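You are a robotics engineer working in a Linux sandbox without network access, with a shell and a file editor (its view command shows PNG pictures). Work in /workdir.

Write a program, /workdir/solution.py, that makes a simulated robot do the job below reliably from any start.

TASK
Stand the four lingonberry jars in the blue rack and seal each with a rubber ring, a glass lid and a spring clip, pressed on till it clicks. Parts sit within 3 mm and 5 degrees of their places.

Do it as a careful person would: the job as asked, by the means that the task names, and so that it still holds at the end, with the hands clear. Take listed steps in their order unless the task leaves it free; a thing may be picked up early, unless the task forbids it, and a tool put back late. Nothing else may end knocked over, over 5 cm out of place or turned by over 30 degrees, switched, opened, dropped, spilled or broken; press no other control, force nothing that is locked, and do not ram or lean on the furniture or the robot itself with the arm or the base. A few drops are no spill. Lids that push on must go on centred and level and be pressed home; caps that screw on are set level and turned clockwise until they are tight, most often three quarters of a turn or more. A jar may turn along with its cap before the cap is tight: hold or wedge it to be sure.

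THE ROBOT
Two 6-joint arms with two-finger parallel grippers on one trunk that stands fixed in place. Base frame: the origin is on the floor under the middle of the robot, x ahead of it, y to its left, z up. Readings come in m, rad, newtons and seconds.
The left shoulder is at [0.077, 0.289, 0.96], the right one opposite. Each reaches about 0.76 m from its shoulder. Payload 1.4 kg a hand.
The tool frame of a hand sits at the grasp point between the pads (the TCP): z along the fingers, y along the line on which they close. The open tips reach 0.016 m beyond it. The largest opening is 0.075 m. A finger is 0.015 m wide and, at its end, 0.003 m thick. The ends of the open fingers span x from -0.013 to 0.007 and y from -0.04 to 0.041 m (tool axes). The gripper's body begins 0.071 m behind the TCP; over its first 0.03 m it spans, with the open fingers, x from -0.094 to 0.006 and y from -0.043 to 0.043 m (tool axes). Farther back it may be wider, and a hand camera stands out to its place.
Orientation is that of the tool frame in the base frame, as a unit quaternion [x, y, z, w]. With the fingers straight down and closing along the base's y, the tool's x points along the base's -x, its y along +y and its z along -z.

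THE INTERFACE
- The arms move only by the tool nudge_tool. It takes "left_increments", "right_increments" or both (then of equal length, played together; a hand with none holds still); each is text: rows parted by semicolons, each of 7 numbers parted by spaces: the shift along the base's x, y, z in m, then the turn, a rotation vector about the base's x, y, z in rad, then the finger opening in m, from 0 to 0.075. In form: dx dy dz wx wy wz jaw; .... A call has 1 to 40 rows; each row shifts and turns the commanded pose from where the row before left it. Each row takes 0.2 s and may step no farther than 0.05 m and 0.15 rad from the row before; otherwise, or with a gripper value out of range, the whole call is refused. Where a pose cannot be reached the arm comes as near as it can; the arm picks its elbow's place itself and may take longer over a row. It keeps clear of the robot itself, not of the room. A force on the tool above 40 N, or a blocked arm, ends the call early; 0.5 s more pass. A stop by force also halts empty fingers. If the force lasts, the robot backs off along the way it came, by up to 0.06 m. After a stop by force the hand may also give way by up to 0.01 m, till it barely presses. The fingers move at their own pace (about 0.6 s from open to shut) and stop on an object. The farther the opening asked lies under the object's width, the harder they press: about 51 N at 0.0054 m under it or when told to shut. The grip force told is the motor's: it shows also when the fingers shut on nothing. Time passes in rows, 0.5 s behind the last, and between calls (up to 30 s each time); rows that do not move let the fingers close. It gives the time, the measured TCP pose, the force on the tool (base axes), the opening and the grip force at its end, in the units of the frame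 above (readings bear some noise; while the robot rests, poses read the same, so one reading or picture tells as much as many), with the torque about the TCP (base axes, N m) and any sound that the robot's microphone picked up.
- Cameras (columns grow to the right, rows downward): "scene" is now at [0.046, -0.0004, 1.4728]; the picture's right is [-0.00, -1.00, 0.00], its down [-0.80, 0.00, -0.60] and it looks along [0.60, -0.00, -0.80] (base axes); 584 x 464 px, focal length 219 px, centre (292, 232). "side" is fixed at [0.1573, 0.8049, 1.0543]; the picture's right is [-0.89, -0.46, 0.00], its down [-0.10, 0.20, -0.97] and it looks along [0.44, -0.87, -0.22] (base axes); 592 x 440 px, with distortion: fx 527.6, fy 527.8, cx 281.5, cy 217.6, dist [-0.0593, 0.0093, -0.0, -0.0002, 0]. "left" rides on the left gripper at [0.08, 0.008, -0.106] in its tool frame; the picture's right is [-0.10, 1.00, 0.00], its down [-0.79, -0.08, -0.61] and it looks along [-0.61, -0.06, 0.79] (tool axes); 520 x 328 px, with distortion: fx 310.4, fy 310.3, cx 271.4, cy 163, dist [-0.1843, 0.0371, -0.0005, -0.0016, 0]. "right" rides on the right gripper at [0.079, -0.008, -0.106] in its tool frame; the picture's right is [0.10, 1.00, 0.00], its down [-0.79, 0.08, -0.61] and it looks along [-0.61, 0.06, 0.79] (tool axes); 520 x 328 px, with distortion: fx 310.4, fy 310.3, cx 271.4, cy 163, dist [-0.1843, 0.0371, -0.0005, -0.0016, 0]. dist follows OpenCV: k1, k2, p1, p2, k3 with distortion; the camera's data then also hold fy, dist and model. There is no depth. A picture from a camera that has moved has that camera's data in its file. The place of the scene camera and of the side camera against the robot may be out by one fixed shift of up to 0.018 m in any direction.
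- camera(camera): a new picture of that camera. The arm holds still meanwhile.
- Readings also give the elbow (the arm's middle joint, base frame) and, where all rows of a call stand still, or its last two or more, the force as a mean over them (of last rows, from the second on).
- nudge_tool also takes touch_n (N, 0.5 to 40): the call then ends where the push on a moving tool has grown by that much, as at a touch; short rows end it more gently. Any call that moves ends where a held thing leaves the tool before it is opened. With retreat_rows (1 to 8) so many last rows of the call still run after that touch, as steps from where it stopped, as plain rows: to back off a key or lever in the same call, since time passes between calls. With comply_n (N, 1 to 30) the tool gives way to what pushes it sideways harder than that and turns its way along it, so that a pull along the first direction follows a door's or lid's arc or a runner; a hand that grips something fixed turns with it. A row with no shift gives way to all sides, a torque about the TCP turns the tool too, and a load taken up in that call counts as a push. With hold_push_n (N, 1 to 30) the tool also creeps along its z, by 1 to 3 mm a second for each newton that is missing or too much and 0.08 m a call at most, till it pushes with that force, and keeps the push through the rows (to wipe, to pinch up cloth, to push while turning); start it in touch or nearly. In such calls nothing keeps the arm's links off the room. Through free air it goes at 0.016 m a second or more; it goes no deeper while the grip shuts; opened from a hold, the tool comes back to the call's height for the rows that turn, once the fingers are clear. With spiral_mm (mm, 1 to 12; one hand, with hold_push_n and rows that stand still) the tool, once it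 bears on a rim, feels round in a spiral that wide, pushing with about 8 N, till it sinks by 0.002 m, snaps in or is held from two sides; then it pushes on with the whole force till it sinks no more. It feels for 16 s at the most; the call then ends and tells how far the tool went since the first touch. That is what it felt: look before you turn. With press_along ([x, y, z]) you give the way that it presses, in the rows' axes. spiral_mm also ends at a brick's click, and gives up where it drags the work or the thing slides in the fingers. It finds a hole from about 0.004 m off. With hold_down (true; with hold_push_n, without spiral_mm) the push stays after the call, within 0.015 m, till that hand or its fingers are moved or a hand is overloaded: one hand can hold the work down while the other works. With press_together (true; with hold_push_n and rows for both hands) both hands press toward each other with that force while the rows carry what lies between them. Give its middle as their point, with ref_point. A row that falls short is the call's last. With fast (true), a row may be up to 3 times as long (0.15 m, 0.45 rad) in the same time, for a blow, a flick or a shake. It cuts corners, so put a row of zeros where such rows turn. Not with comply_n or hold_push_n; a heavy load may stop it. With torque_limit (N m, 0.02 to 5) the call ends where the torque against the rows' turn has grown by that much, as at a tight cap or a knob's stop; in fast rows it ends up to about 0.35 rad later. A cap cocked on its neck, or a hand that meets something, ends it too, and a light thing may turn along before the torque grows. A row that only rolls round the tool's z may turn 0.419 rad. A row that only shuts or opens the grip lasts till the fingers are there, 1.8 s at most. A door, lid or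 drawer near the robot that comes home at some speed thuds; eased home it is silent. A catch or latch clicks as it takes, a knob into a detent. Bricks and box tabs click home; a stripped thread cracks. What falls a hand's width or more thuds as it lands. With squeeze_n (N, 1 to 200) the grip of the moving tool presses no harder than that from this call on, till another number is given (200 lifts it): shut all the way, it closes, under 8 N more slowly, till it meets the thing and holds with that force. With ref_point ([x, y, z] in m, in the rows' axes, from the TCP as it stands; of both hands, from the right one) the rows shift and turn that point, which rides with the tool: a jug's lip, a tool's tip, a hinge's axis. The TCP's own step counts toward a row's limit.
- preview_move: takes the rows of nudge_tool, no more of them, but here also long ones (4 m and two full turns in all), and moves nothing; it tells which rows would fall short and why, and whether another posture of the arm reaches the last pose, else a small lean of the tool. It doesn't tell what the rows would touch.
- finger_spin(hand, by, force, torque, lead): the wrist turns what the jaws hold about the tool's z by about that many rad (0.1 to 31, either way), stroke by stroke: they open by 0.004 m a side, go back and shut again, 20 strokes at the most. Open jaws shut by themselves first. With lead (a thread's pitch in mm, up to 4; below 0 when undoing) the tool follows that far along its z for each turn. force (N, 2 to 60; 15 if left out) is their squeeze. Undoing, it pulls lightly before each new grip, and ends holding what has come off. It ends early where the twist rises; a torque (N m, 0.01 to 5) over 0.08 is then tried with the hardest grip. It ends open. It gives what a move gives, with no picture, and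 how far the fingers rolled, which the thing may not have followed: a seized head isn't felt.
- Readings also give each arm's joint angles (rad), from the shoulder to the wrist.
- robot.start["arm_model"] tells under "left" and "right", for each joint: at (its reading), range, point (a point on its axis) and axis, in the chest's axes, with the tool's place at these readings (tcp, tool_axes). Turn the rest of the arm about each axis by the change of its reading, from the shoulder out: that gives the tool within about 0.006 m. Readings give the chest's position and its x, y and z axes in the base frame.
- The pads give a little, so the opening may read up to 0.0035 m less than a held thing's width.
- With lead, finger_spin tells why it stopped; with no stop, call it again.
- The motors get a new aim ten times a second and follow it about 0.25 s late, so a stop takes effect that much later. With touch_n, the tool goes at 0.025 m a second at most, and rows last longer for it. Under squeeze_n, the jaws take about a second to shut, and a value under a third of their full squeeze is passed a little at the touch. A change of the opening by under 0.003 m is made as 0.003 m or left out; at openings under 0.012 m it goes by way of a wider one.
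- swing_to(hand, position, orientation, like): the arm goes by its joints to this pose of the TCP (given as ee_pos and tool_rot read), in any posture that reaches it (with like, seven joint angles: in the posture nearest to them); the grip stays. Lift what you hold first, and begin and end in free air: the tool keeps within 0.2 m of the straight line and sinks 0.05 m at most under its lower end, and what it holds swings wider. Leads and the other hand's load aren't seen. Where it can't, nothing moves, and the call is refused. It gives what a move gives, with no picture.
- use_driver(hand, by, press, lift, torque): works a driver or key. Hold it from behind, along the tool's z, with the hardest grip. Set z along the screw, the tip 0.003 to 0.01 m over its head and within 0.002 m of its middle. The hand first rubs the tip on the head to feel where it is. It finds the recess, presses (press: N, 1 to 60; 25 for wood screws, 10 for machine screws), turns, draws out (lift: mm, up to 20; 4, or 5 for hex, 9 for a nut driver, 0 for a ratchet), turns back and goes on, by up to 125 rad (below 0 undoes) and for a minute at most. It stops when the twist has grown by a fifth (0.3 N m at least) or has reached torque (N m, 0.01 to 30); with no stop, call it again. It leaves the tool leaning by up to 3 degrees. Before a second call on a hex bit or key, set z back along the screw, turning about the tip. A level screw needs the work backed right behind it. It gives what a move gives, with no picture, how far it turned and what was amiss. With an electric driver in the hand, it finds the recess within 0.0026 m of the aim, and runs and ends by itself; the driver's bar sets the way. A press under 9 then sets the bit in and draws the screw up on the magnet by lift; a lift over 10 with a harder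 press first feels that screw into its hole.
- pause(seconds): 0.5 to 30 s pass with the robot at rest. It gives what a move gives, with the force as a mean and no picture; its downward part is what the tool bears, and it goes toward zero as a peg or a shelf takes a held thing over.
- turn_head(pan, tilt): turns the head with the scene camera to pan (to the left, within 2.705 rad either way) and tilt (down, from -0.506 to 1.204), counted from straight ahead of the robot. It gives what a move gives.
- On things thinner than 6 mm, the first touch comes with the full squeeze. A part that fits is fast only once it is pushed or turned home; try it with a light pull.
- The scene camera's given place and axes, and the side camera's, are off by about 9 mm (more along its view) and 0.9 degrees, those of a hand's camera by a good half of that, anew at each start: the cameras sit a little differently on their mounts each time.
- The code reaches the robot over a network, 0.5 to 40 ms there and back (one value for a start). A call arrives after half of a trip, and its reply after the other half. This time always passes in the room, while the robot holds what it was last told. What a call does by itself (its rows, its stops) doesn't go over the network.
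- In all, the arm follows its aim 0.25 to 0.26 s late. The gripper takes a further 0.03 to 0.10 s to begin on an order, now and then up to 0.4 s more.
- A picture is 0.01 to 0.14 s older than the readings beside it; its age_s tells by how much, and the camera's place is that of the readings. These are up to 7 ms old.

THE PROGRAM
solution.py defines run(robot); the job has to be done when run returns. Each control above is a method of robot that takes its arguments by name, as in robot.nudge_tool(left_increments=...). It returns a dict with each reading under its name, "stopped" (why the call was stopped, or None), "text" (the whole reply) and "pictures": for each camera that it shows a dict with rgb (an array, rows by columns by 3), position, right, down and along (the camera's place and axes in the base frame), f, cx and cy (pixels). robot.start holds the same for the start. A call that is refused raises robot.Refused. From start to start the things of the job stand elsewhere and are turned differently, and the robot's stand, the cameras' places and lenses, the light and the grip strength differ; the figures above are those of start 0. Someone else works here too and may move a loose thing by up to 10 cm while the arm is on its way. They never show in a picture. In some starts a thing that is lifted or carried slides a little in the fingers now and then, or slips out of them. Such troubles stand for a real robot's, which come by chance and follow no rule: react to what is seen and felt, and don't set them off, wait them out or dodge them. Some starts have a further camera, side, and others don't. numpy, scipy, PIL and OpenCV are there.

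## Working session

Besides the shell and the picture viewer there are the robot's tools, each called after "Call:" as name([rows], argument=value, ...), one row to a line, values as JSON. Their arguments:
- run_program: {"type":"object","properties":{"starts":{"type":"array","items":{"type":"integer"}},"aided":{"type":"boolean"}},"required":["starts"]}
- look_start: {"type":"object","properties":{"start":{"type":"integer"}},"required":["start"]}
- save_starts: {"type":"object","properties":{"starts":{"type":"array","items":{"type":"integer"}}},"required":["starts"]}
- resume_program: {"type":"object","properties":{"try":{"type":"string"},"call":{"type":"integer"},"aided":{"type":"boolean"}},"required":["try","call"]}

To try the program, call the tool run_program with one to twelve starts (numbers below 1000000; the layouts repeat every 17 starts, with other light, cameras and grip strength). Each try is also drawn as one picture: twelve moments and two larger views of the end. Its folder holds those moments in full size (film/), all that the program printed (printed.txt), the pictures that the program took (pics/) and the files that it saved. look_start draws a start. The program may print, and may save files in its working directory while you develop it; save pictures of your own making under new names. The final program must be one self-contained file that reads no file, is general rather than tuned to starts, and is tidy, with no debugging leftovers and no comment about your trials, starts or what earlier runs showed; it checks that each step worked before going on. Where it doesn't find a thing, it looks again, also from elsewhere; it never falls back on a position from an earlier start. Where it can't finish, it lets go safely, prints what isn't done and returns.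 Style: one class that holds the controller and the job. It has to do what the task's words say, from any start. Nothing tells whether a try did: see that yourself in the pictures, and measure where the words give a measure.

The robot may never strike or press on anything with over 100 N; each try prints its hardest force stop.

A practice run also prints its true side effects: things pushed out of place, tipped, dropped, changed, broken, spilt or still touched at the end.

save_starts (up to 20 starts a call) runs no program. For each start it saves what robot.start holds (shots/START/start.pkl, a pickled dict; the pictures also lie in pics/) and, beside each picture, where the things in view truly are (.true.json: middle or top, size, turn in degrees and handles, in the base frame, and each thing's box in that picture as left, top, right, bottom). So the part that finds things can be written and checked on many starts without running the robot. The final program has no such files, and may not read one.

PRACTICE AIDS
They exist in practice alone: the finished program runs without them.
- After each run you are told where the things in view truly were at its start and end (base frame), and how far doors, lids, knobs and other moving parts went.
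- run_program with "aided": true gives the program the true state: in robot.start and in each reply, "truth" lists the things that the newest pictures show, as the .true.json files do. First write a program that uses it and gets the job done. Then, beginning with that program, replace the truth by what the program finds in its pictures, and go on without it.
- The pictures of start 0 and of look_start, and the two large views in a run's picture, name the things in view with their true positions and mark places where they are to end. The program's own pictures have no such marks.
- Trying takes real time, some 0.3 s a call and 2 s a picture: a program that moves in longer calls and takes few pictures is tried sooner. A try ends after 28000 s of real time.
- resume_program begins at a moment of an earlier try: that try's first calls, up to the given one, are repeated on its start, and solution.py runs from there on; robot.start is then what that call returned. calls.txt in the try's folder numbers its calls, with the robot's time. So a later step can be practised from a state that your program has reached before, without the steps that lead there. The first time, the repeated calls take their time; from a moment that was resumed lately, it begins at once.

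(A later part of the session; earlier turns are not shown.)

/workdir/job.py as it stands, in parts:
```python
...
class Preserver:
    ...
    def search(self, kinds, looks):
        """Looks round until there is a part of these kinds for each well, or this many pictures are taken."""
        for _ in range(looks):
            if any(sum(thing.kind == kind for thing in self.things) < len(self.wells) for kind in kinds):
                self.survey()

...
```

```bash
cd /workdir && cat sv.py | head -40; python3 sv.py 075_start5001 3 0.85 677-711; python3 - <<'E'
import glob,re,numpy as np
R=[]
for f in sorted(glob.glob('runs/0[5-7]*_start*/out.txt')):
    L=open(f).read().split('\n'); kind=None
    for i,l in enumerate(L):
        m=re.search(r'=== step \d+ (\w+)',l)
        if m: kind=m[1]
        m=re.search(r'lower (\w+) load off seat \((.*)\)',l)
        if m and kind=='clip':
            v=np.array(m[2].split(),float); nxt=' '.join(L[i+1:i+8])
            p=re.search(r'press (.*?)steps (\d+)',nxt) if m[1]=='True' else None
            ex=re.search(r'EXAMINE clip (\w+).*?truth (.*?)\)',nxt)
            R.append((f[5:-8],l.split()[0],m[1],round(np.hypot(*v[:2]),1),v[2],p and 'snap' in p[1],p and p[2],ex and ex.groups()))
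ok=np.array([(r[3],r[4]) for r in R if r[5]])
print(len(ok),'xy',np.percentile(ok[:,0],[50,90,99,100]),'z',np.percentile(ok[:,1],[0,50,90,99,100]))
for r in R:
    if not r[5] or r[3]>4.5 or r[4]>5: print(r)
import collections; print(collections.Counter(r[6] for r in R if r[5] and r[0]>'071'))
E
```

```text
# sv.py run cols scale call call ... : show the pictures taken at these calls (or ranges a-b)
from ds import *
d=load(sys.argv[1]); want=[tuple(map(int,(a.split('-')*2)[:2])) if '-' in a else (int(a),int(a)) for a in sys.argv[4:]]
mont([img(v,float(sys.argv[3]),text=f'{v.call} {v.tag}') for v in d['views'] if any(a<=v.call<=b for a,b in want)],int(sys.argv[2]))
215 xy [1.1   2.6   4.616 5.5  ] z [-3.    -0.3    3.96   6.544  7.5  ]
('051_start39', '[500', 'True', np.float64(2.4), np.float64(5.6), True, '6', ('seated', "(0.826, 0, '(0.0 -0.2"))
('053_start43', '[567', 'True', np.float64(1.6), np.float64(5.7), True, '6', ('seated', "(0.826, 0, '(0.5 -0.1"))
('060_start42', '[588', 'True', np.float64(5.0), np.float64(4.0), True, '5', ('seated', "(0.826, 0, '(0.7 -0.2"))
('060_start58', '[544', 'True', np.float64(4.1), np.float64(6.6), True, '3', ('seated', "(0.826, 0, '(-0.0 -0.2"))
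('063_start20', '[673', 'True', np.float64(61.9), np.float64(-32.2), False, '5', ('missing', "(0.774, 15, '(-64.1 11.3"))
('063_start20', '[729', 'False', np.float64(10.4), np.float64(16.6), None, None, ('missing', "(0.826, 0, '(-99.9 -4.8"))
('063_start20', '[738', 'True', np.float64(7.4), np.float64(4.9), False, '6', ('missing', "(0.826, 0, '(-99.9 -4.8"))
('063_start23', '[752', 'True', np.float64(3.3), np.float64(3.7), False, '10', ('crooked', "(0.826, 0, '(98.4 -12.0"))
('063_start23', '[788', 'True', np.float64(1.0), np.float64(1.9), False, '10', ('crooked', "(0.826, 0, '(98.4 -12.0"))
('063_start23', '[839', 'True', np.float64(1.4), np.float64(11.4), False, '7', ('missing', "(0.826, 0, '(99.4 -13.0"))
('063_start53', '[557', 'False', np.float64(13.2), np.float64(15.4), None, None, ('seated', "(0.826, 0, '(-98.1 12.5"))
('063_start53', '[600', 'False', np.float64(8.8), np.float64(18.0), None, None, ('seated', "(0.826, 0, '(0.2 -0.9"))
('063_start68', '[656', 'True', np.float64(3.3), np.float64(2.1), False, '5', ('crooked', "(0.827, 0, '(0.4 0.2"))
('063_start68', '[724', 'True', np.float64(2.0), np.float64(7.5), True, '6', ('seated', "(0.826, 0, '(0.3 -0.8"))
('063_start75', '[607', 'True', np.float64(1.9), np.float64(5.9), True, '5', ('seated', "(0.826, 0, '(0.7 0.1"))
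('064_start20', '[601', 'True', np.float64(2.8), np.float64(3.0), None, None, None)
('067_start101', '[694', 'True', np.float64(2.4), np.float64(5.4), True, '5', ('seated', "(0.826, 0, '(6.3 100.7"))
('067_start104', '[509', 'True', np.float64(3.2), np.float64(6.9), True, '4', ('seated', "(0.826, 0, '(0.9 -0.5"))
('069_start112', '[623', 'False', np.float64(16.5), np.float64(25.3), None, None, None)
('069_start112', '[628', 'False', np.float64(16.3), np.float64(26.4), None, None, None)
('069_start112', '[635', 'False', np.float64(20.3), np.float64(26.1), None, None, ('crooked', "(0.827, 0, '(1.2 -0.6"))
('069_start112', '[642', 'True', np.float64(4.1), np.float64(2.0), False, '6', ('crooked', "(0.827, 0, '(1.2 -0.6"))
('069_start112', '[716', 'False', np.float64(14.3), np.float64(19.1), None, None, ('crooked', "(0.827, 0, '(0.7 -0.5"))
('069_start112', '[724', 'True', np.float64(2.3), np.float64(3.0), False, '4', ('crooked', "(0.827, 0, '(0.7 -0.5"))
('069_start112', '[835', 'True', np.float64(2.0), np.float64(-0.4), False, '4', ('crooked', "(0.827, 0, '(0.7 0.7"))
('070_start112', '[718', 'False', np.float64(14.2), np.float64(21.2), None, None, None)
('070_start112', '[724', 'True', np.float64(1.2), np.float64(3.0), None, None, None)
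('074_start315', '[585', 'True', np.float64(2.6), np.float64(5.5), True, '4', ('seated', "(0.826, 0, '(-0.0 -0.2"))
('074_start320', '[706', 'True', np.float64(4.0), np.float64(6.2), True, '4', ('seated', "(0.826, 0, '(-0.5 -99.4"))
('074_start321', '[687', 'False', np.float64(12.3), np.float64(15.4), None, None, ('seated', "(0.826, 0, '(-97.9 1.0"))
('075_start333331', '[665', 'True', np.float64(5.5), np.float64(1.4), True, '3', ('seated', "(0.826, 0, '(-0.1 0.2"))
('075_start48113', '[651', 'True', np.float64(1.6), np.float64(5.8), True, '5', ('seated', "(0.826, 0, '(-0.9 0.0"))
('075_start48113', '[762', 'True', np.float64(3.4), np.float64(5.4), True, '2', ('seated', "(0.826, 0, '(-5.0 101.1"))
('075_start5001', '[688', 'True', np.float64(10.4), np.float64(13.4), False, '8', ('missing', "(0.83, 29, '(9.1 -6.7"))
('075_start600007', '[607', 'True', np.float64(4.7), np.float64(1.4), True, '4', ('seated', "(0.826, 0, '(0.7 0.1"))
('075_start600007', '[675', 'True', np.float64(2.6), np.float64(5.7), True, '5', ('seated', "(0.826, 0, '(-0.0 0.2"))
('075_start888881', '[583', 'True', np.float64(1.0), np.float64(5.6), True, '3', ('seated', "(0.826, 0, '(0.7 -1.1"))
Counter({'4': 33, '3': 23, '5': 22, '2': 14, '6': 4, '1': 3})
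```

View /workdir/v/a.png

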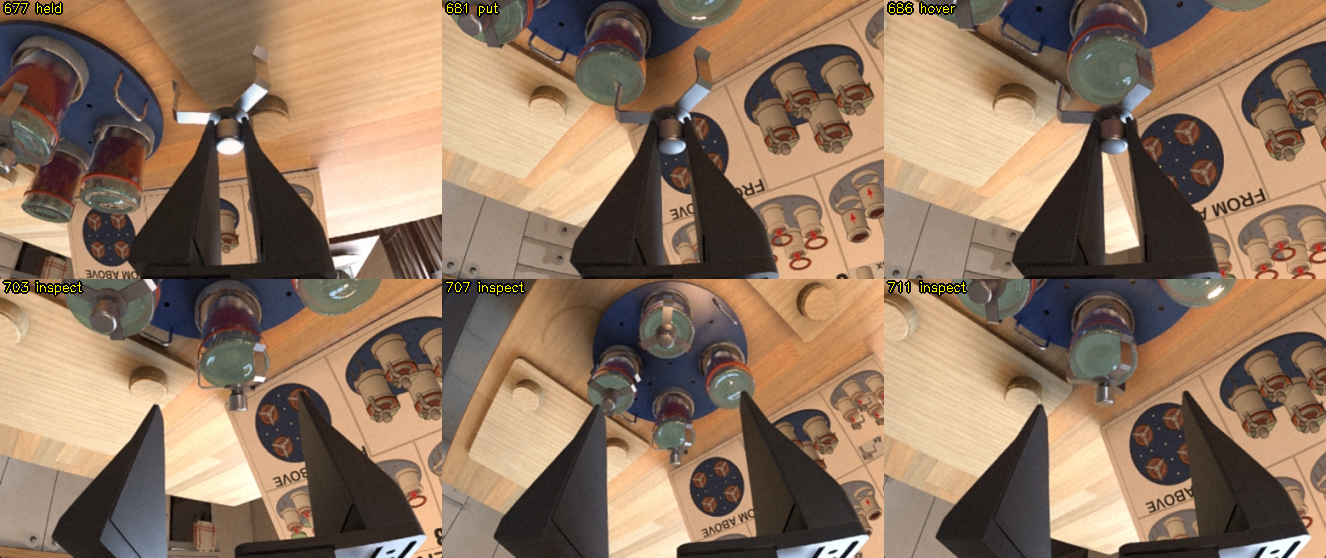

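```bash
cd /workdir && cat > t77.py <<'E'
import glob,re,numpy as np
for K in('jar','lid'):
    R=[]
    for f in sorted(glob.glob('runs/06[3-9]_start*/out.txt')+glob.glob('runs/0[7-9]*_start*/out.txt')):
        L=open(f).read().split('\n'); kind=None
        for i,l in enumerate(L):
            m=re.search(r'=== step \d+ (\w+)',l)
            if m: kind=m[1]
            m=re.search(r'lower (\w+) load off seat \((.*)\)',l)
            if m and kind==K:
                v=np.array(m[2].split(),float); nxt=' '.join(L[i+1:i+6])
                ex=re.search(r'EXAMINE \w+ (\w+).*?truth \(([\d.]+), (\d+)',nxt) if m[1]=='True' else None
                R.append((f[5:-8].replace('start',''),l.split()[0][1:],m[1],round(float(np.hypot(*v[:2])),1),float(v[2]),ex and ex.groups()))
    ok=np.array([(r[3],r[4]) for r in R if r[5] and int(r[5][2])<2])
    print(K,len(ok),'xy',np.percentile(ok[:,0],[50,90,99,100]).round(1),'z',np.percentile(ok[:,1],[0,50,90,99,100]).round(1))
    print(' refused',[(r[3],r[4]) for r in R if r[2]=='False'])
    for r in R:
        if r[2]=='True' and (not r[5] or int(r[5][2])>=2 or r[5][0]!='seated'): print('  ',*r)
E
python3 t77.py
```

```text
jar 168 xy [1.3 2.1 4.8 5.3] z [-1.2  0.6  1.8  4.   5.2]
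 refused [(5.1, 13.7), (3.6, 12.7), (10.8, 14.6), (2.6, 14.8), (6.9, 14.1), (2.7, 15.6), (8.0, 13.4), (4.6, 12.7), (4.9, 12.2), (5.4, 12.6), (2.6, 11.2)]
   069_111 162 True 0.8 0.6 ('missing', '0.784', '0')
lid 166 xy [1.3 2.7 3.8 4.3] z [-1.3  0.7  1.9  4.   4.9]
 refused [(6.4, 7.7), (4.0, 6.0), (3.9, 5.9), (2.8, 6.1), (6.5, 5.5), (1.5, 5.4), (3.9, 5.6), (2.7, 5.4), (4.3, 6.5), (2.8, 7.1), (7.9, 6.5), (0.4, 5.2), (3.8, 5.3), (3.3, 6.4), (2.4, 5.1), (2.0, 7.5), (3.4, 6.8), (3.9, 6.6), (3.2, 7.1), (6.5, 7.6), (6.1, 7.0), (2.2, 6.7), (2.3, 6.7), (3.8, 6.2), (3.4, 7.3), (4.2, 7.1)]
   063_23 493 True 2.0 -4.8 ('missing', '0.754', '180')
   063_23 660 True 3.6 4.7 ('seated', '0.827', '180')
   063_53 460 True 2.9 2.8 ('crooked', '0.824', '5')
   063_68 553 True 2.7 1.0 ('crooked', '0.821', '0')
   067_20 501 True 1.1 1.3 ('crooked', '0.821', '0')
   069_113 470 True 1.7 1.5 ('crooked', '0.821', '0')
   074_311 659 True 1.4 0.1 ('crooked', '0.821', '0')
   074_319 413 True 1.0 0.7 ('crooked', '0.821', '0')
   075_5001 538 True 0.5 1.8 ('crooked', '0.821', '0')
   075_888881 505 True 0.9 0.7 ('crooked', '0.821', '0')
   075_90455 449 True 0.8 2.0 ('crooked', '0.821', '0')
```

```bash
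cd /workdir && ls && cat build.sh && cat src/d_zput.py
```

```text
__pycache__
an1.py
an2.py
an3.py
brief.sh
build.sh
cal0.pkl
cal0.py
cal1.py
cal2.pkl
cal2.py
ck
col.pkl
dbg.py
dev.py
dev2.py
dev3.py
ds.py
ed.py
ends.py
fing0.py
harness.py
held.pkl
held.py
inhand.pkl
job.py
kin0.py
kin1.py
last.sh
lay.py
lg.sh
lq.sh
lying.pkl
m1.py
mont.py
old
pics
plt.py
pv.py
rp.py
rs.sh
runs
rx.py
shots
solution.py
src
start0
sv.py
t0.py
t1.py
t10.py
t11.py
t12.py
t13.py
t14.py
t15.py
t16.py
t17.py
t18.py
t19.py
t2.py
t20.py
t21.py
t22.py
t23.py
t24.py
t25.py
t26.py
t27.py
t28.py
t29.py
t3.py
t30.py
t31.py
t32.py
t33.py
t34.py
t35.py
t36.py
t37.py
t38.py
t39.py
t4.py
t40.py
t41.py
t42.py
t43.py
t44.py
t45.py
t46.py
t47.py
t48.py
t49.py
t5.py
t50.py
t51.py
t52.py
t53.py
t54.py
t55.py
t56.py
t57.py
t58.py
t59.py
t6.py
t60.py
t61.py
t62.py
t63.py
t64.pkl
t64.py
t65.py
t66.py
t67.py
t68.pkl
t68.py
t69.py
t7.py
t70.py
t71.py
t72.py
t73.py
t74.py
t75.py
t76.py
t77.py
t8.py
t9.py
takes.pkl
tidy1.py
up.py
v
vis0.py
wrap.py
#!/bin/bash
cd /workdir; cat src/a_base.py src/b_vis.py src/c_arm.py $(ls src/d_*.py 2>/dev/null) > job.py; python3 -m py_compile job.py

    # ------------------------------------------------------------ putting a part in its place

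    def sight_seat(self, arm, view, well):
        """Where the load's seat is as seen in this picture, or None."""
        kind = arm.load.thing.kind
        if kind != "jar":
            jar = self.sight_jar(arm, view, well)
            return jar and jar.position + UP * (PARTS[kind].seat - PARTS["jar"].seat)
        rack = self.sight_rack(arm, view)
        if rack:
            self.move_rack(rack.position, rack.frame)
        return rack and rack.position + rack.frame @ well.place + UP * (PARTS["jar"].seat - PLATE)

    def find_seat(self, arm, well):
        """Looks at a well from near the pose that puts the load there. Gives the seat and the yaw for that pose."""
        kind = arm.load.thing.kind
        for _ in range(3):
            self.make_way(arm)
            seat = self.seat(well, kind)
            cost, yaw = self.put_cost(arm, seat, self.obstacles(*well.stack))
            if cost > AWKWARD:
                raise RuntimeError(f"the {kind} can't be brought to its place as it lies in the hand")
            position, frame = self.put_pose(arm, seat, yaw)
            if kind == "jar":
                rims = [self.seat(each, kind) + circle(8, RIM_OUTER, 0.01)
                        for each in self.wells + [well] if not each.stack]
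                lean = min(angle_between(-UP, frame[:, 2]), 10 * DEG)
                view = self.look_near(arm, position + UP * 0.03, hand_frame(yaw, lean), np.vstack(rims))
            else:
                view = self.look_near(arm, position, frame, flat(seat) + cylinder(0.029, 0.77, 0.82))
            self.see_load(arm, view)
            seat = self.sight_seat(arm, view, well)
            if seat is not None:
                return seat, yaw
            self.find_rack_again()
        raise RuntimeError(f"the place for the {kind} can't be seen")

    def lower(self, arm, position, frame, seat):
        """Brings the load down from over its seat, and tells whether it got there. Fingertips that reach below the load
        stop it that much higher. A ring is held just over the jar's neck, where the inner finger would land."""
        part = PARTS[arm.load.thing.kind]
        overhang = max(seat[2] - tips_height(position, frame), 0)
        if arm.load.thing.kind == "ring":
            self.steady(arm, position + UP * (NECK_TOP - part.seat + overhang + 0.002), frame, 0.0007)
            return True
        self.steady(arm, position + UP * (part.hover - 0.008), frame)
        self.check(arm, self.glide(arm, position - UP * 0.005, step=0.004, fade=FADE[-2:]))
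        reached = self.pose(arm)[0]
        return reached[2] - position[2] < max(part.caught, overhang + 0.003) and apart(reached, position) < 0.012

    def put(self, arm, well):
        """Sets the load on its seat and lets go. Where it is caught on the way down, it is lifted and tried a little
        to one side."""
        def seated():
            pose = self.put_pose(arm, seat, yaw)
            if self.room(arm, *pose, self.obstacles(*well.stack), part.approach) < -0.004:
                raise RuntimeError(f"the {thing.kind} has turned too far in the hand")
            return pose

        thing, part = arm.load.thing, PARTS[arm.load.thing.kind]
        self.heard = ""
        seat, yaw = self.find_seat(arm, well)
        position, frame = seated()
        self.check(arm, self.travel(arm, *self.raised(arm, (position, frame), position[2] + part.hover + 0.015)))
        for aside in (0 * X, 0 * X, X, -X, Y, -Y):
            self.steady(arm, position + UP * part.hover, frame, 0.002)
            view = self.picture(arm)
            self.see_load(arm, view)
            seen = self.sight_seat(arm, view, well)
            if seen is not None and apart(seen, seat) < 0.007:
                seat = seen
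            position, frame = seated()
            if self.lower(arm, position + turn(UP * yaw) @ aside * 0.6 * min(part.caught, 0.007), frame, seat):
                break
            self.check(arm, self.slide(arm, UP * (position[2] + part.hover - arm.aim[0][2])))
        else:
            raise RuntimeError(f"the {thing.kind} doesn't go down onto its seat")
        if thing.kind == "clip":
            self.press(arm)
        thing.position, thing.frame = seat, levelled(self.pose(arm)[1] @ arm.load.frame)
        self.let_go(arm, part.approach)
        thing.clicked = "snap" in self.heard

    def press(self, arm):
        """Pushes straight down, each time harder, until the clip clicks. Each joint is commanded as far beyond its
        angle as the push bends it, and eased off before the call ends, or the arm would count as blocked."""
        for force in range(12, 50, 4):
            q, ramp = self.joints(arm), list(range(4, force, 4))
            bend, shake = -pad_moves(arm.side, q)[:, 2] / STIFFNESS, dither(arm.side, q)
            pushes = ramp + [force] * 4 + ramp[::-1]
            path = [q + arm.bias + bend * push + shake * (-1) ** i for i, push in enumerate(pushes)]
            if "snap" in self.heard or not self.send(arm, path):
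                break
        self.send(arm, [self.joints(arm) + arm.bias])
        arm.aim = self.pose(arm)

    def let_go(self, arm, opening):
        """Opens the hand and draws it back."""
        arm.load = None
        self.grip(arm, opening)
        arm.aim = self.pose(arm)
        back = unit(UP - arm.aim[1][:, 2])
        self.slide(arm, self.raised(arm, (arm.aim[0] + back * 0.03, arm.aim[1]), 0)[0] - arm.aim[0], 0.012)
        arm.jaw = OPEN

    def set_down(self, arm, position, frame):
        """Lowers the hand from over this pose, step by step, till the table bears the load, and lets go."""
        thing = arm.load.thing
        self.check(arm, self.travel(arm, *self.raised(arm, (position, frame), position[2] + 0.04)))
        self.steady(arm, position + UP * 0.02, frame, 0.002)
        for height in np.arange(0.008, -0.025, -0.005):
            done = self.glide(arm, position + UP * height, fade=FADE[-2:])
            if not done or self.pose(arm)[0][2] > position[2] + height + 0.004:
                break
        position, frame = self.pose(arm)
        thing.position, thing.frame = position + frame @ arm.load.position, frame @ arm.load.frame
        self.let_go(arm, PARTS[thing.kind].approach)

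    def put_back(self, arm):
        """Sets the load down where it came from: level if the arm can do that, or else as it was taken."""
        self.make_way(arm)
        thing = arm.load.thing
        place = flat(middle_of(thing)) + UP * (BOARD if is_lying(thing) else thing.position[2])
        cost, yaw = self.put_cost(arm, place, self.obstacles(thing, *self.beneath(thing)))
        position, frame = self.put_pose(arm, place, yaw) if cost < AWKWARD else arm.load.grasp
        lowest = ((arm.load.position + BODY[thing.kind] @ arm.load.frame.T) @ frame[2]).min()
        self.set_down(arm, flat(position) + UP * (place[2] - lowest), frame)

    def centre(self, well, thing):
        """A ring or lid that has come down on the jar's neck drops round it when it is pinched together with the
        flange. The fingers go down clear of both. Gives the arm that did it."""
        place, low = self.seat(well, "ring"), flat(thing.frame[:, 2])
        arm, position, frame = self.pinch_pose(self.arms, place, -0.007, unit(low), self.obstacles(thing, *well.stack))
        self.make_way(arm)
        self.reach_over(arm, position, frame, OPEN, 0.042)
        view = self.picture(arm)
        found = locate(view, thing.kind, seated_poses(thing.kind, self.seat(well, thing.kind)), 0.02)
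        jar = self.sight_jar(arm, self.masked(arm, view, [found]) if thing.kind == "lid" else view, well)
        middle = jar.position if jar else found.position
        position = position + flat(middle - place)
        self.reach_in(arm, position + flat(found.position - middle) / 2)
        self.glide(arm, position, fade=FADE[-2:])
        self.grip(arm, 0, 10)
        self.let_go(arm, OPEN)
        return arm
```

```bash
cd /workdir && cat src/a_base.py | head -150 && cat src/d_zzjob.py
```

```text
"""Stands four jars in a rack and seals each with a rubber ring, a glass lid and a spring clip."""
from contextlib import suppress
from itertools import permutations, product
from types import SimpleNamespace as Record

import cv2
import numpy as np
from scipy.spatial.transform import Rotation

X, Y, UP = np.eye(3)
FINGERS_DOWN = np.diag([-1.0, 1.0, -1.0])
DEG = np.pi / 180
MM = 0.001

# The arm: link lengths, joint ranges, and the joints' dead bands (rad) and stiffness (N m per rad).
UPPER_ARM, FOREARM, FOREARM_BEND, WRIST = 0.264, np.hypot(0.245, 0.06), np.arctan2(0.06, 0.245), 0.074
WRIST_TO_TCP = np.array([0.044, 0.0, 0.1663])
JOINT_LOW = np.array([-2.5, -1.53, 0.04, -1.53, 0.04, -2.05])
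JOINT_HIGH = np.array([2.5, 2.05, 3.05, 1.53, 3.1, 2.05])
DEAD_BAND = np.array([0.005, 0.016, -0.012, 0.011, 0.009, 0.007])
STIFFNESS = np.array([80.0, 80.0, 80.0, 10.0, 10.0, 10.0])
FADE = (1.7, 1.5, 1.3, 1.15, 1.0, 0.85, 0.7)

# The hand in its tool frame. A finger's outline is (x, thickness, z), round from the back of the pad.
OPEN = 0.075
FINGER = MM * np.array([(-35.9, 0, -30), (-29.2, 0, -20), (-22.4, 0, -10), (-16, 0, 0), (-9.4, 0, 8), (-1.9, 0, 16),
                        (9, 0, 16), (9, 2.7, 16), (9, 4.7, 5), (9, 6.2, -5), (9, 8.8, -15), (9, 13.2, -25),
                        (9, 17.3, -35), (9, 21.4, -45)])
FINGER_ROOT = MM * np.array([(-63, 0, -38), (-94, 0, -50), (-94, 22, -68), (9, 22, -68), (9, 0, -68)])
PAD, PAD_END, PIVOT = MM * np.array([(2.5, 0.0, 9.0), (4.0, 0.0, 13.0), (-2.0, 0.0, -7.0)])
LEANS = np.arange(-40, 56, 5) * DEG
PALM = MM * np.array([(x, y, -68) for x in (-100, 6) for y in (-64, 64)])
HAND = MM * np.array([(x, y, z) for x in (-94, -60, -27, 6) for y in (-55, -18, 18, 55) for z in (-71, -101)]
                     + [(88 + x, y, -117 + z) for x in (-20, 0, 20) for y in (-22, 0, 22) for z in (-20, 0, 20)]
                     + [(x, 0, -125) for x in (20, 45)])
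BASE_FRONT, BASE_TOP = 0.170, 0.890

# Heights in the base frame, and the rack.
TABLE, BOARD, ON_PUCK, PLATE = 0.740, 0.750, 0.766, 0.746
PLATE_RADIUS, WELL_OFFSET, RIM_OUTER, RIM_INNER, RIM_HEIGHT = 0.110, 0.050, 0.0317, 0.0278, 0.014

# The table within the arms' reach, as a grid of places to be searched.
SPOTS = np.array([[(x, y, BOARD) for y in np.arange(-0.7, 0.71, 0.02)] for x in np.arange(0.2, 0.73, 0.02)])

# The parts in the order in which they go on. Heights count from a part's underside.
#   seat: where the underside lies in the finished rack
#   top, tips: the height of its most telling outline, and of the fingertips that hold it
#   hover, caught: this far over its seat it is clear of what lies below; if it stops this high it has met something
#   approach, widths, force: the hand's opening before the grip and in it, and the squeeze
#   sides, rolls: where it is gripped (0: across its middle), and by how many degrees it may roll between the pads
#   sure, shown: the least score that shows it somewhere on the table, and the least one that shows it in its place
PARTS = {"jar": Record(seat=0.7475, top=0.061, tips=0.047, hover=0.028, caught=0.0065, approach=OPEN,
                       widths=(0.049, 0.062), sides=(0,), rolls=(-14, -7, 0, 7, 14), force=25, sure=0.5, shown=0.38),
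         "ring": Record(seat=0.812, top=0.002, tips=-0.005, hover=0.024, caught=0.0, approach=0.018,
                        widths=(0.002, 0.011), sides=(-1, 1), rolls=(-14, 0, 14), force=200, sure=0.62, shown=0.7),
         "lid": Record(seat=0.8145, top=0.011, tips=-0.001, hover=0.02, caught=0.005, approach=OPEN,
                       widths=(0.049, 0.059), sides=(0,), rolls=(0,), force=20, sure=0.62, shown=0.55),
         "clip": Record(seat=0.8045, top=0.026, tips=0.030, hover=0.036, caught=0.014, approach=0.05,
                        widths=(0.01, 0.018), sides=(0,), rolls=(0,), force=15, sure=0.54, shown=0.46)}
NECK_TOP = 0.8205

# How far the rack may be expected to shift and turn from a guessed pose.
UPRIGHT = [0.01, 0.01, 0.0005, 0.003, 0.003, 0.1]

# A move that costs more than this is not made.
AWKWARD = 60

# A ring: the radius of its wall's middle, the opening that just pinches it, and how it hangs when it is off its seat.
WALL, RING_PINCH, HANG_SHIFT, HANG = 0.025, 0.0568, 0.009, 31 * DEG


# ---------------------------------------------------------------- geometry

def turn(vector):
    """The rotation matrix of a rotation vector."""
    return cv2.Rodrigues(np.asarray(vector, float))[0]


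def turn_between(first, second):
    """The rotation vector, in base axes, that takes one orientation to another."""
    return cv2.Rodrigues(second @ first.T)[0].ravel()


def yaw_of(frame):
    return turn_between(np.eye(3), frame)[2]


def from_quaternion(quaternion):
    return Rotation.from_quat(quaternion).as_matrix()


def unit(vectors):
    return vectors / (np.linalg.norm(vectors, axis=-1, keepdims=True) + 1e-12)


def flat(vector):
    return np.array([vector[0], vector[1], 0.0])


def apart(first, second):
    """The horizontal distance between two points."""
    return np.hypot(first[0] - second[0], first[1] - second[1])


def angle_between(first, second):
    return np.arccos(np.clip(first @ second, -1, 1))


def tilt_to(axis):
    """The smallest rotation that takes the vertical to this axis."""
    return turn(unit(np.cross(UP, axis)) * angle_between(UP, axis))


def circle(count, radius=1.0, height=0.0):
    angles = np.arange(count) * 2 * np.pi / count
    return np.stack([radius * np.cos(angles), radius * np.sin(angles), np.full(count, height)], 1)


def hand_frame(yaw, lean):
    """Fingers down, leaning by `lean` toward the direction `yaw`, with the camera behind them."""
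    return turn(UP * yaw) @ turn(-Y * lean) @ FINGERS_DOWN


def across(yaw):
    """The direction in which the fingers close at this yaw."""
    return np.array([-np.sin(yaw), np.cos(yaw), 0.0])


def grasp_pose(tips, position, axis, yaw, lean, side=0):
    """The tool pose that holds a part with its axis through the middle of the pads or, with a side, by its wall there.
    A wall that slopes across the fingers is met half way."""
    hand, pad = hand_frame(yaw, lean), PAD_END if side else PAD
    tilt = tilt_to(unit(axis - 0.5 * abs(side) * (axis @ across(yaw)) * across(yaw)))
    height = tips + np.max((pad - FINGER[5:7]) @ hand[2])
    return position + side * WALL * tilt_to(axis) @ across(yaw) + tilt @ (UP * height - hand @ pad), tilt @ hand


def tips_height(position, frame):
    return position[2] + np.min(FINGER[5:7] @ frame[2])


def solve(residual, x, spread, scale, rounds=2):
    """Robust Gauss-Newton fit of x, which is expected within `spread` of zero."""
    for _ in range(rounds):
        errors = residual(x)
        slopes = np.stack([(residual(x + 0.01 * step) - errors) / 0.01 for step in np.diag(spread)], 1)
        weights = 1 / (scale ** 2 + errors ** 2)
        normal = slopes.T @ (slopes * weights[:, None]) + np.eye(len(x))
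        x = x - spread * np.linalg.solve(normal, slopes.T @ (weights * errors) + x / spread)
    return x

    # ------------------------------------------------------------ the job

    def examine(self, arm, view, well, thing):
        """Finds how a part lies on its well, and gives "seated", "crooked" or "missing"."""
        kind, seat = thing.kind, self.seat(well, thing.kind)
        if kind == "jar":
            jar = self.sight_jar(arm, view, well)
            return "seated" if jar and has_colour(view, jar) else "missing"
        view = self.toward(arm, view, seat)
        found = locate(view, kind, seated_poses(kind, seat), 0.02)
        if found.score < PARTS[kind].shown or not has_colour(view, found):
            return "missing"
        self.update(thing, found)
        tilt = tilt_of(found.frame)
        if kind == "lid":
            lid = at_rest([view], changed(found, frame=np.eye(3)), [seat[2]])
            jar = self.sight_jar(arm, self.masked(arm, view, [lid]), well)
            off = flat(lid.position - jar.position) if jar else np.zeros(3)
            thing.frame = found.frame if tilt > 13 * DEG else tilt_to(unit(UP + off))
            return "seated" if tilt < 13 * DEG and np.linalg.norm(off) < 0.0035 else "crooked"
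        return "seated" if (thing.clicked if kind == "clip" else tilt < 5 * DEG) else "crooked"

    def inspect(self, arm, well, thing):
        """Checks a part that has come down on a well, and centres a crooked ring or lid. If it then sits right, it
        counts as fitted."""
        for pinches in range(5):
            state = "missing"
            if self.on_rack(arm.aim[0]):
                view = self.look_near(arm, arm.aim[0] + 0.03 * arm.aim[1][:, 2], arm.aim[1], points_of(thing))
                state = self.examine(arm, view, well, thing)
            if state == "missing":
                self.find_rack_again()
                view = self.look_at(arm, self.seat(well, "ring"), 0.23, 0, -10 * DEG, 0.9)
                state = self.examine(arm, view, well, thing) if view else state
            if state != "crooked" or thing.kind == "clip" or pinches == 4:
                break
            arm = self.centre(well, thing)
        if state == "seated":
            thing.well, thing.position = well, self.seat(well, thing.kind)
            well.stack.append(thing)
            needed = [other for other in self.things if not other.well and not self.all_fitted(other.kind)]
            self.things = self.fitted() + needed
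        if state == "missing":
            thing.position, thing.frame = self.seat(well, thing.kind), np.eye(3)
            self.lose(thing)

    def recover(self, arm):
        """Frees the hand after a move that went wrong. A part that has slipped out is looked for under the hand."""
        if self.holds(arm) and self.attempt(self.put_back, arm):
            return
        load, place = arm.load, flat(self.pose(arm)[0])
        if load or tips_height(*self.pose(arm)) < NECK_TOP + 0.04:
            self.let_go(arm, PARTS[load.thing.kind].approach if load else arm.jaw)
        if load and apart(place, load.grasp[0]) > 0.04:
            load.thing.position, load.thing.frame = place + UP * BOARD, np.eye(3)
            if not self.on_rack(place):
                self.look_for(arm, load.thing)

    def attempt(self, step, *arguments):
        """Runs a step, and tells whether it went through."""
        try:
            step(*arguments)
            return True
        except (RuntimeError, self.robot.Refused) as trouble:
            self.report(trouble)
            return False

    def fit_one(self, move):
        """Brings one part to its well. A part that stays on another part is checked where it lies. Where a well keeps
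        refusing its part, what is already on it is checked again."""
        arm, thing, well = move.arm, move.thing, move.well
        taken = self.attempt(self.take, move)
        carried = taken and bool(arm.load)
        if not taken or (carried and not self.attempt(self.put, arm, well)):
            well.failures += carried and self.holds(arm)
            self.attempt(self.recover, arm)
        under = [each for each in self.wells if len(each.stack) == len(well.stack) and thing.position[2] > PLATE + 0.045
                 and apart(thing.position, self.seat(each, thing.kind)) < 0.025]
        if under or (carried and self.on_rack(thing.position)):
            self.attempt(self.inspect, arm, (under + [well])[0], thing)
        elif well.failures >= 2 and well.stack:
            below = well.stack.pop()
            below.well, well.failures = None, 0
            self.attempt(self.inspect, arm, well, below)

    def report(self, text):
        print(text)

    def prepare(self):
        """Finds the rack, calibrates both arms on it, and looks over the table."""
        for arm in self.arms:
            self.park(arm)
        self.spot_rack()
        for arm in self.arms:
            self.learn_arm(arm)
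            self.expect(self.rack.position + Y * 0.33 * arm.side, 0.2)
        self.search(PARTS, 12)

    def fit_all(self, level, kind):
        """Gives each well that is ready for it a part of this kind."""
        self.stage, searches = kind, 2
        for _ in range(16):
            wells = [well for well in self.wells if len(well.stack) == level]
            if not wells:
                return
            self.search([kind], 4 * (len(wells) == len(self.wells)))
            move = self.next_move(kind, wells)
            if move:
                self.fit_one(move)
            elif searches:
                searches -= 1
                self.look_again(kind)
            else:
                return

    def work(self):
        """Fits all jars, then all rings, lids and clips. A second round makes up for what the first one has left."""
        self.prepare()
        for level, kind in 2 * list(enumerate(PARTS)):
            self.fit_all(level, kind)

    def finish(self):
        """Leaves the hands empty and clear, and tells what isn't done."""
        for arm in self.arms:
            if arm.load:
                self.attempt(self.recover, arm)
            self.attempt(self.park, arm)
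        for number, well in enumerate(self.wells, 1):
            lacking = list(PARTS)[len(well.stack):]
            self.report(f"Well {number}: " + (f"not done, it lacks {', '.join(lacking)}" if lacking else "jar sealed"))


def run(robot):
    preserver = Preserver(robot)
    try:
        preserver.attempt(preserver.work)
    finally:
        preserver.finish()
```

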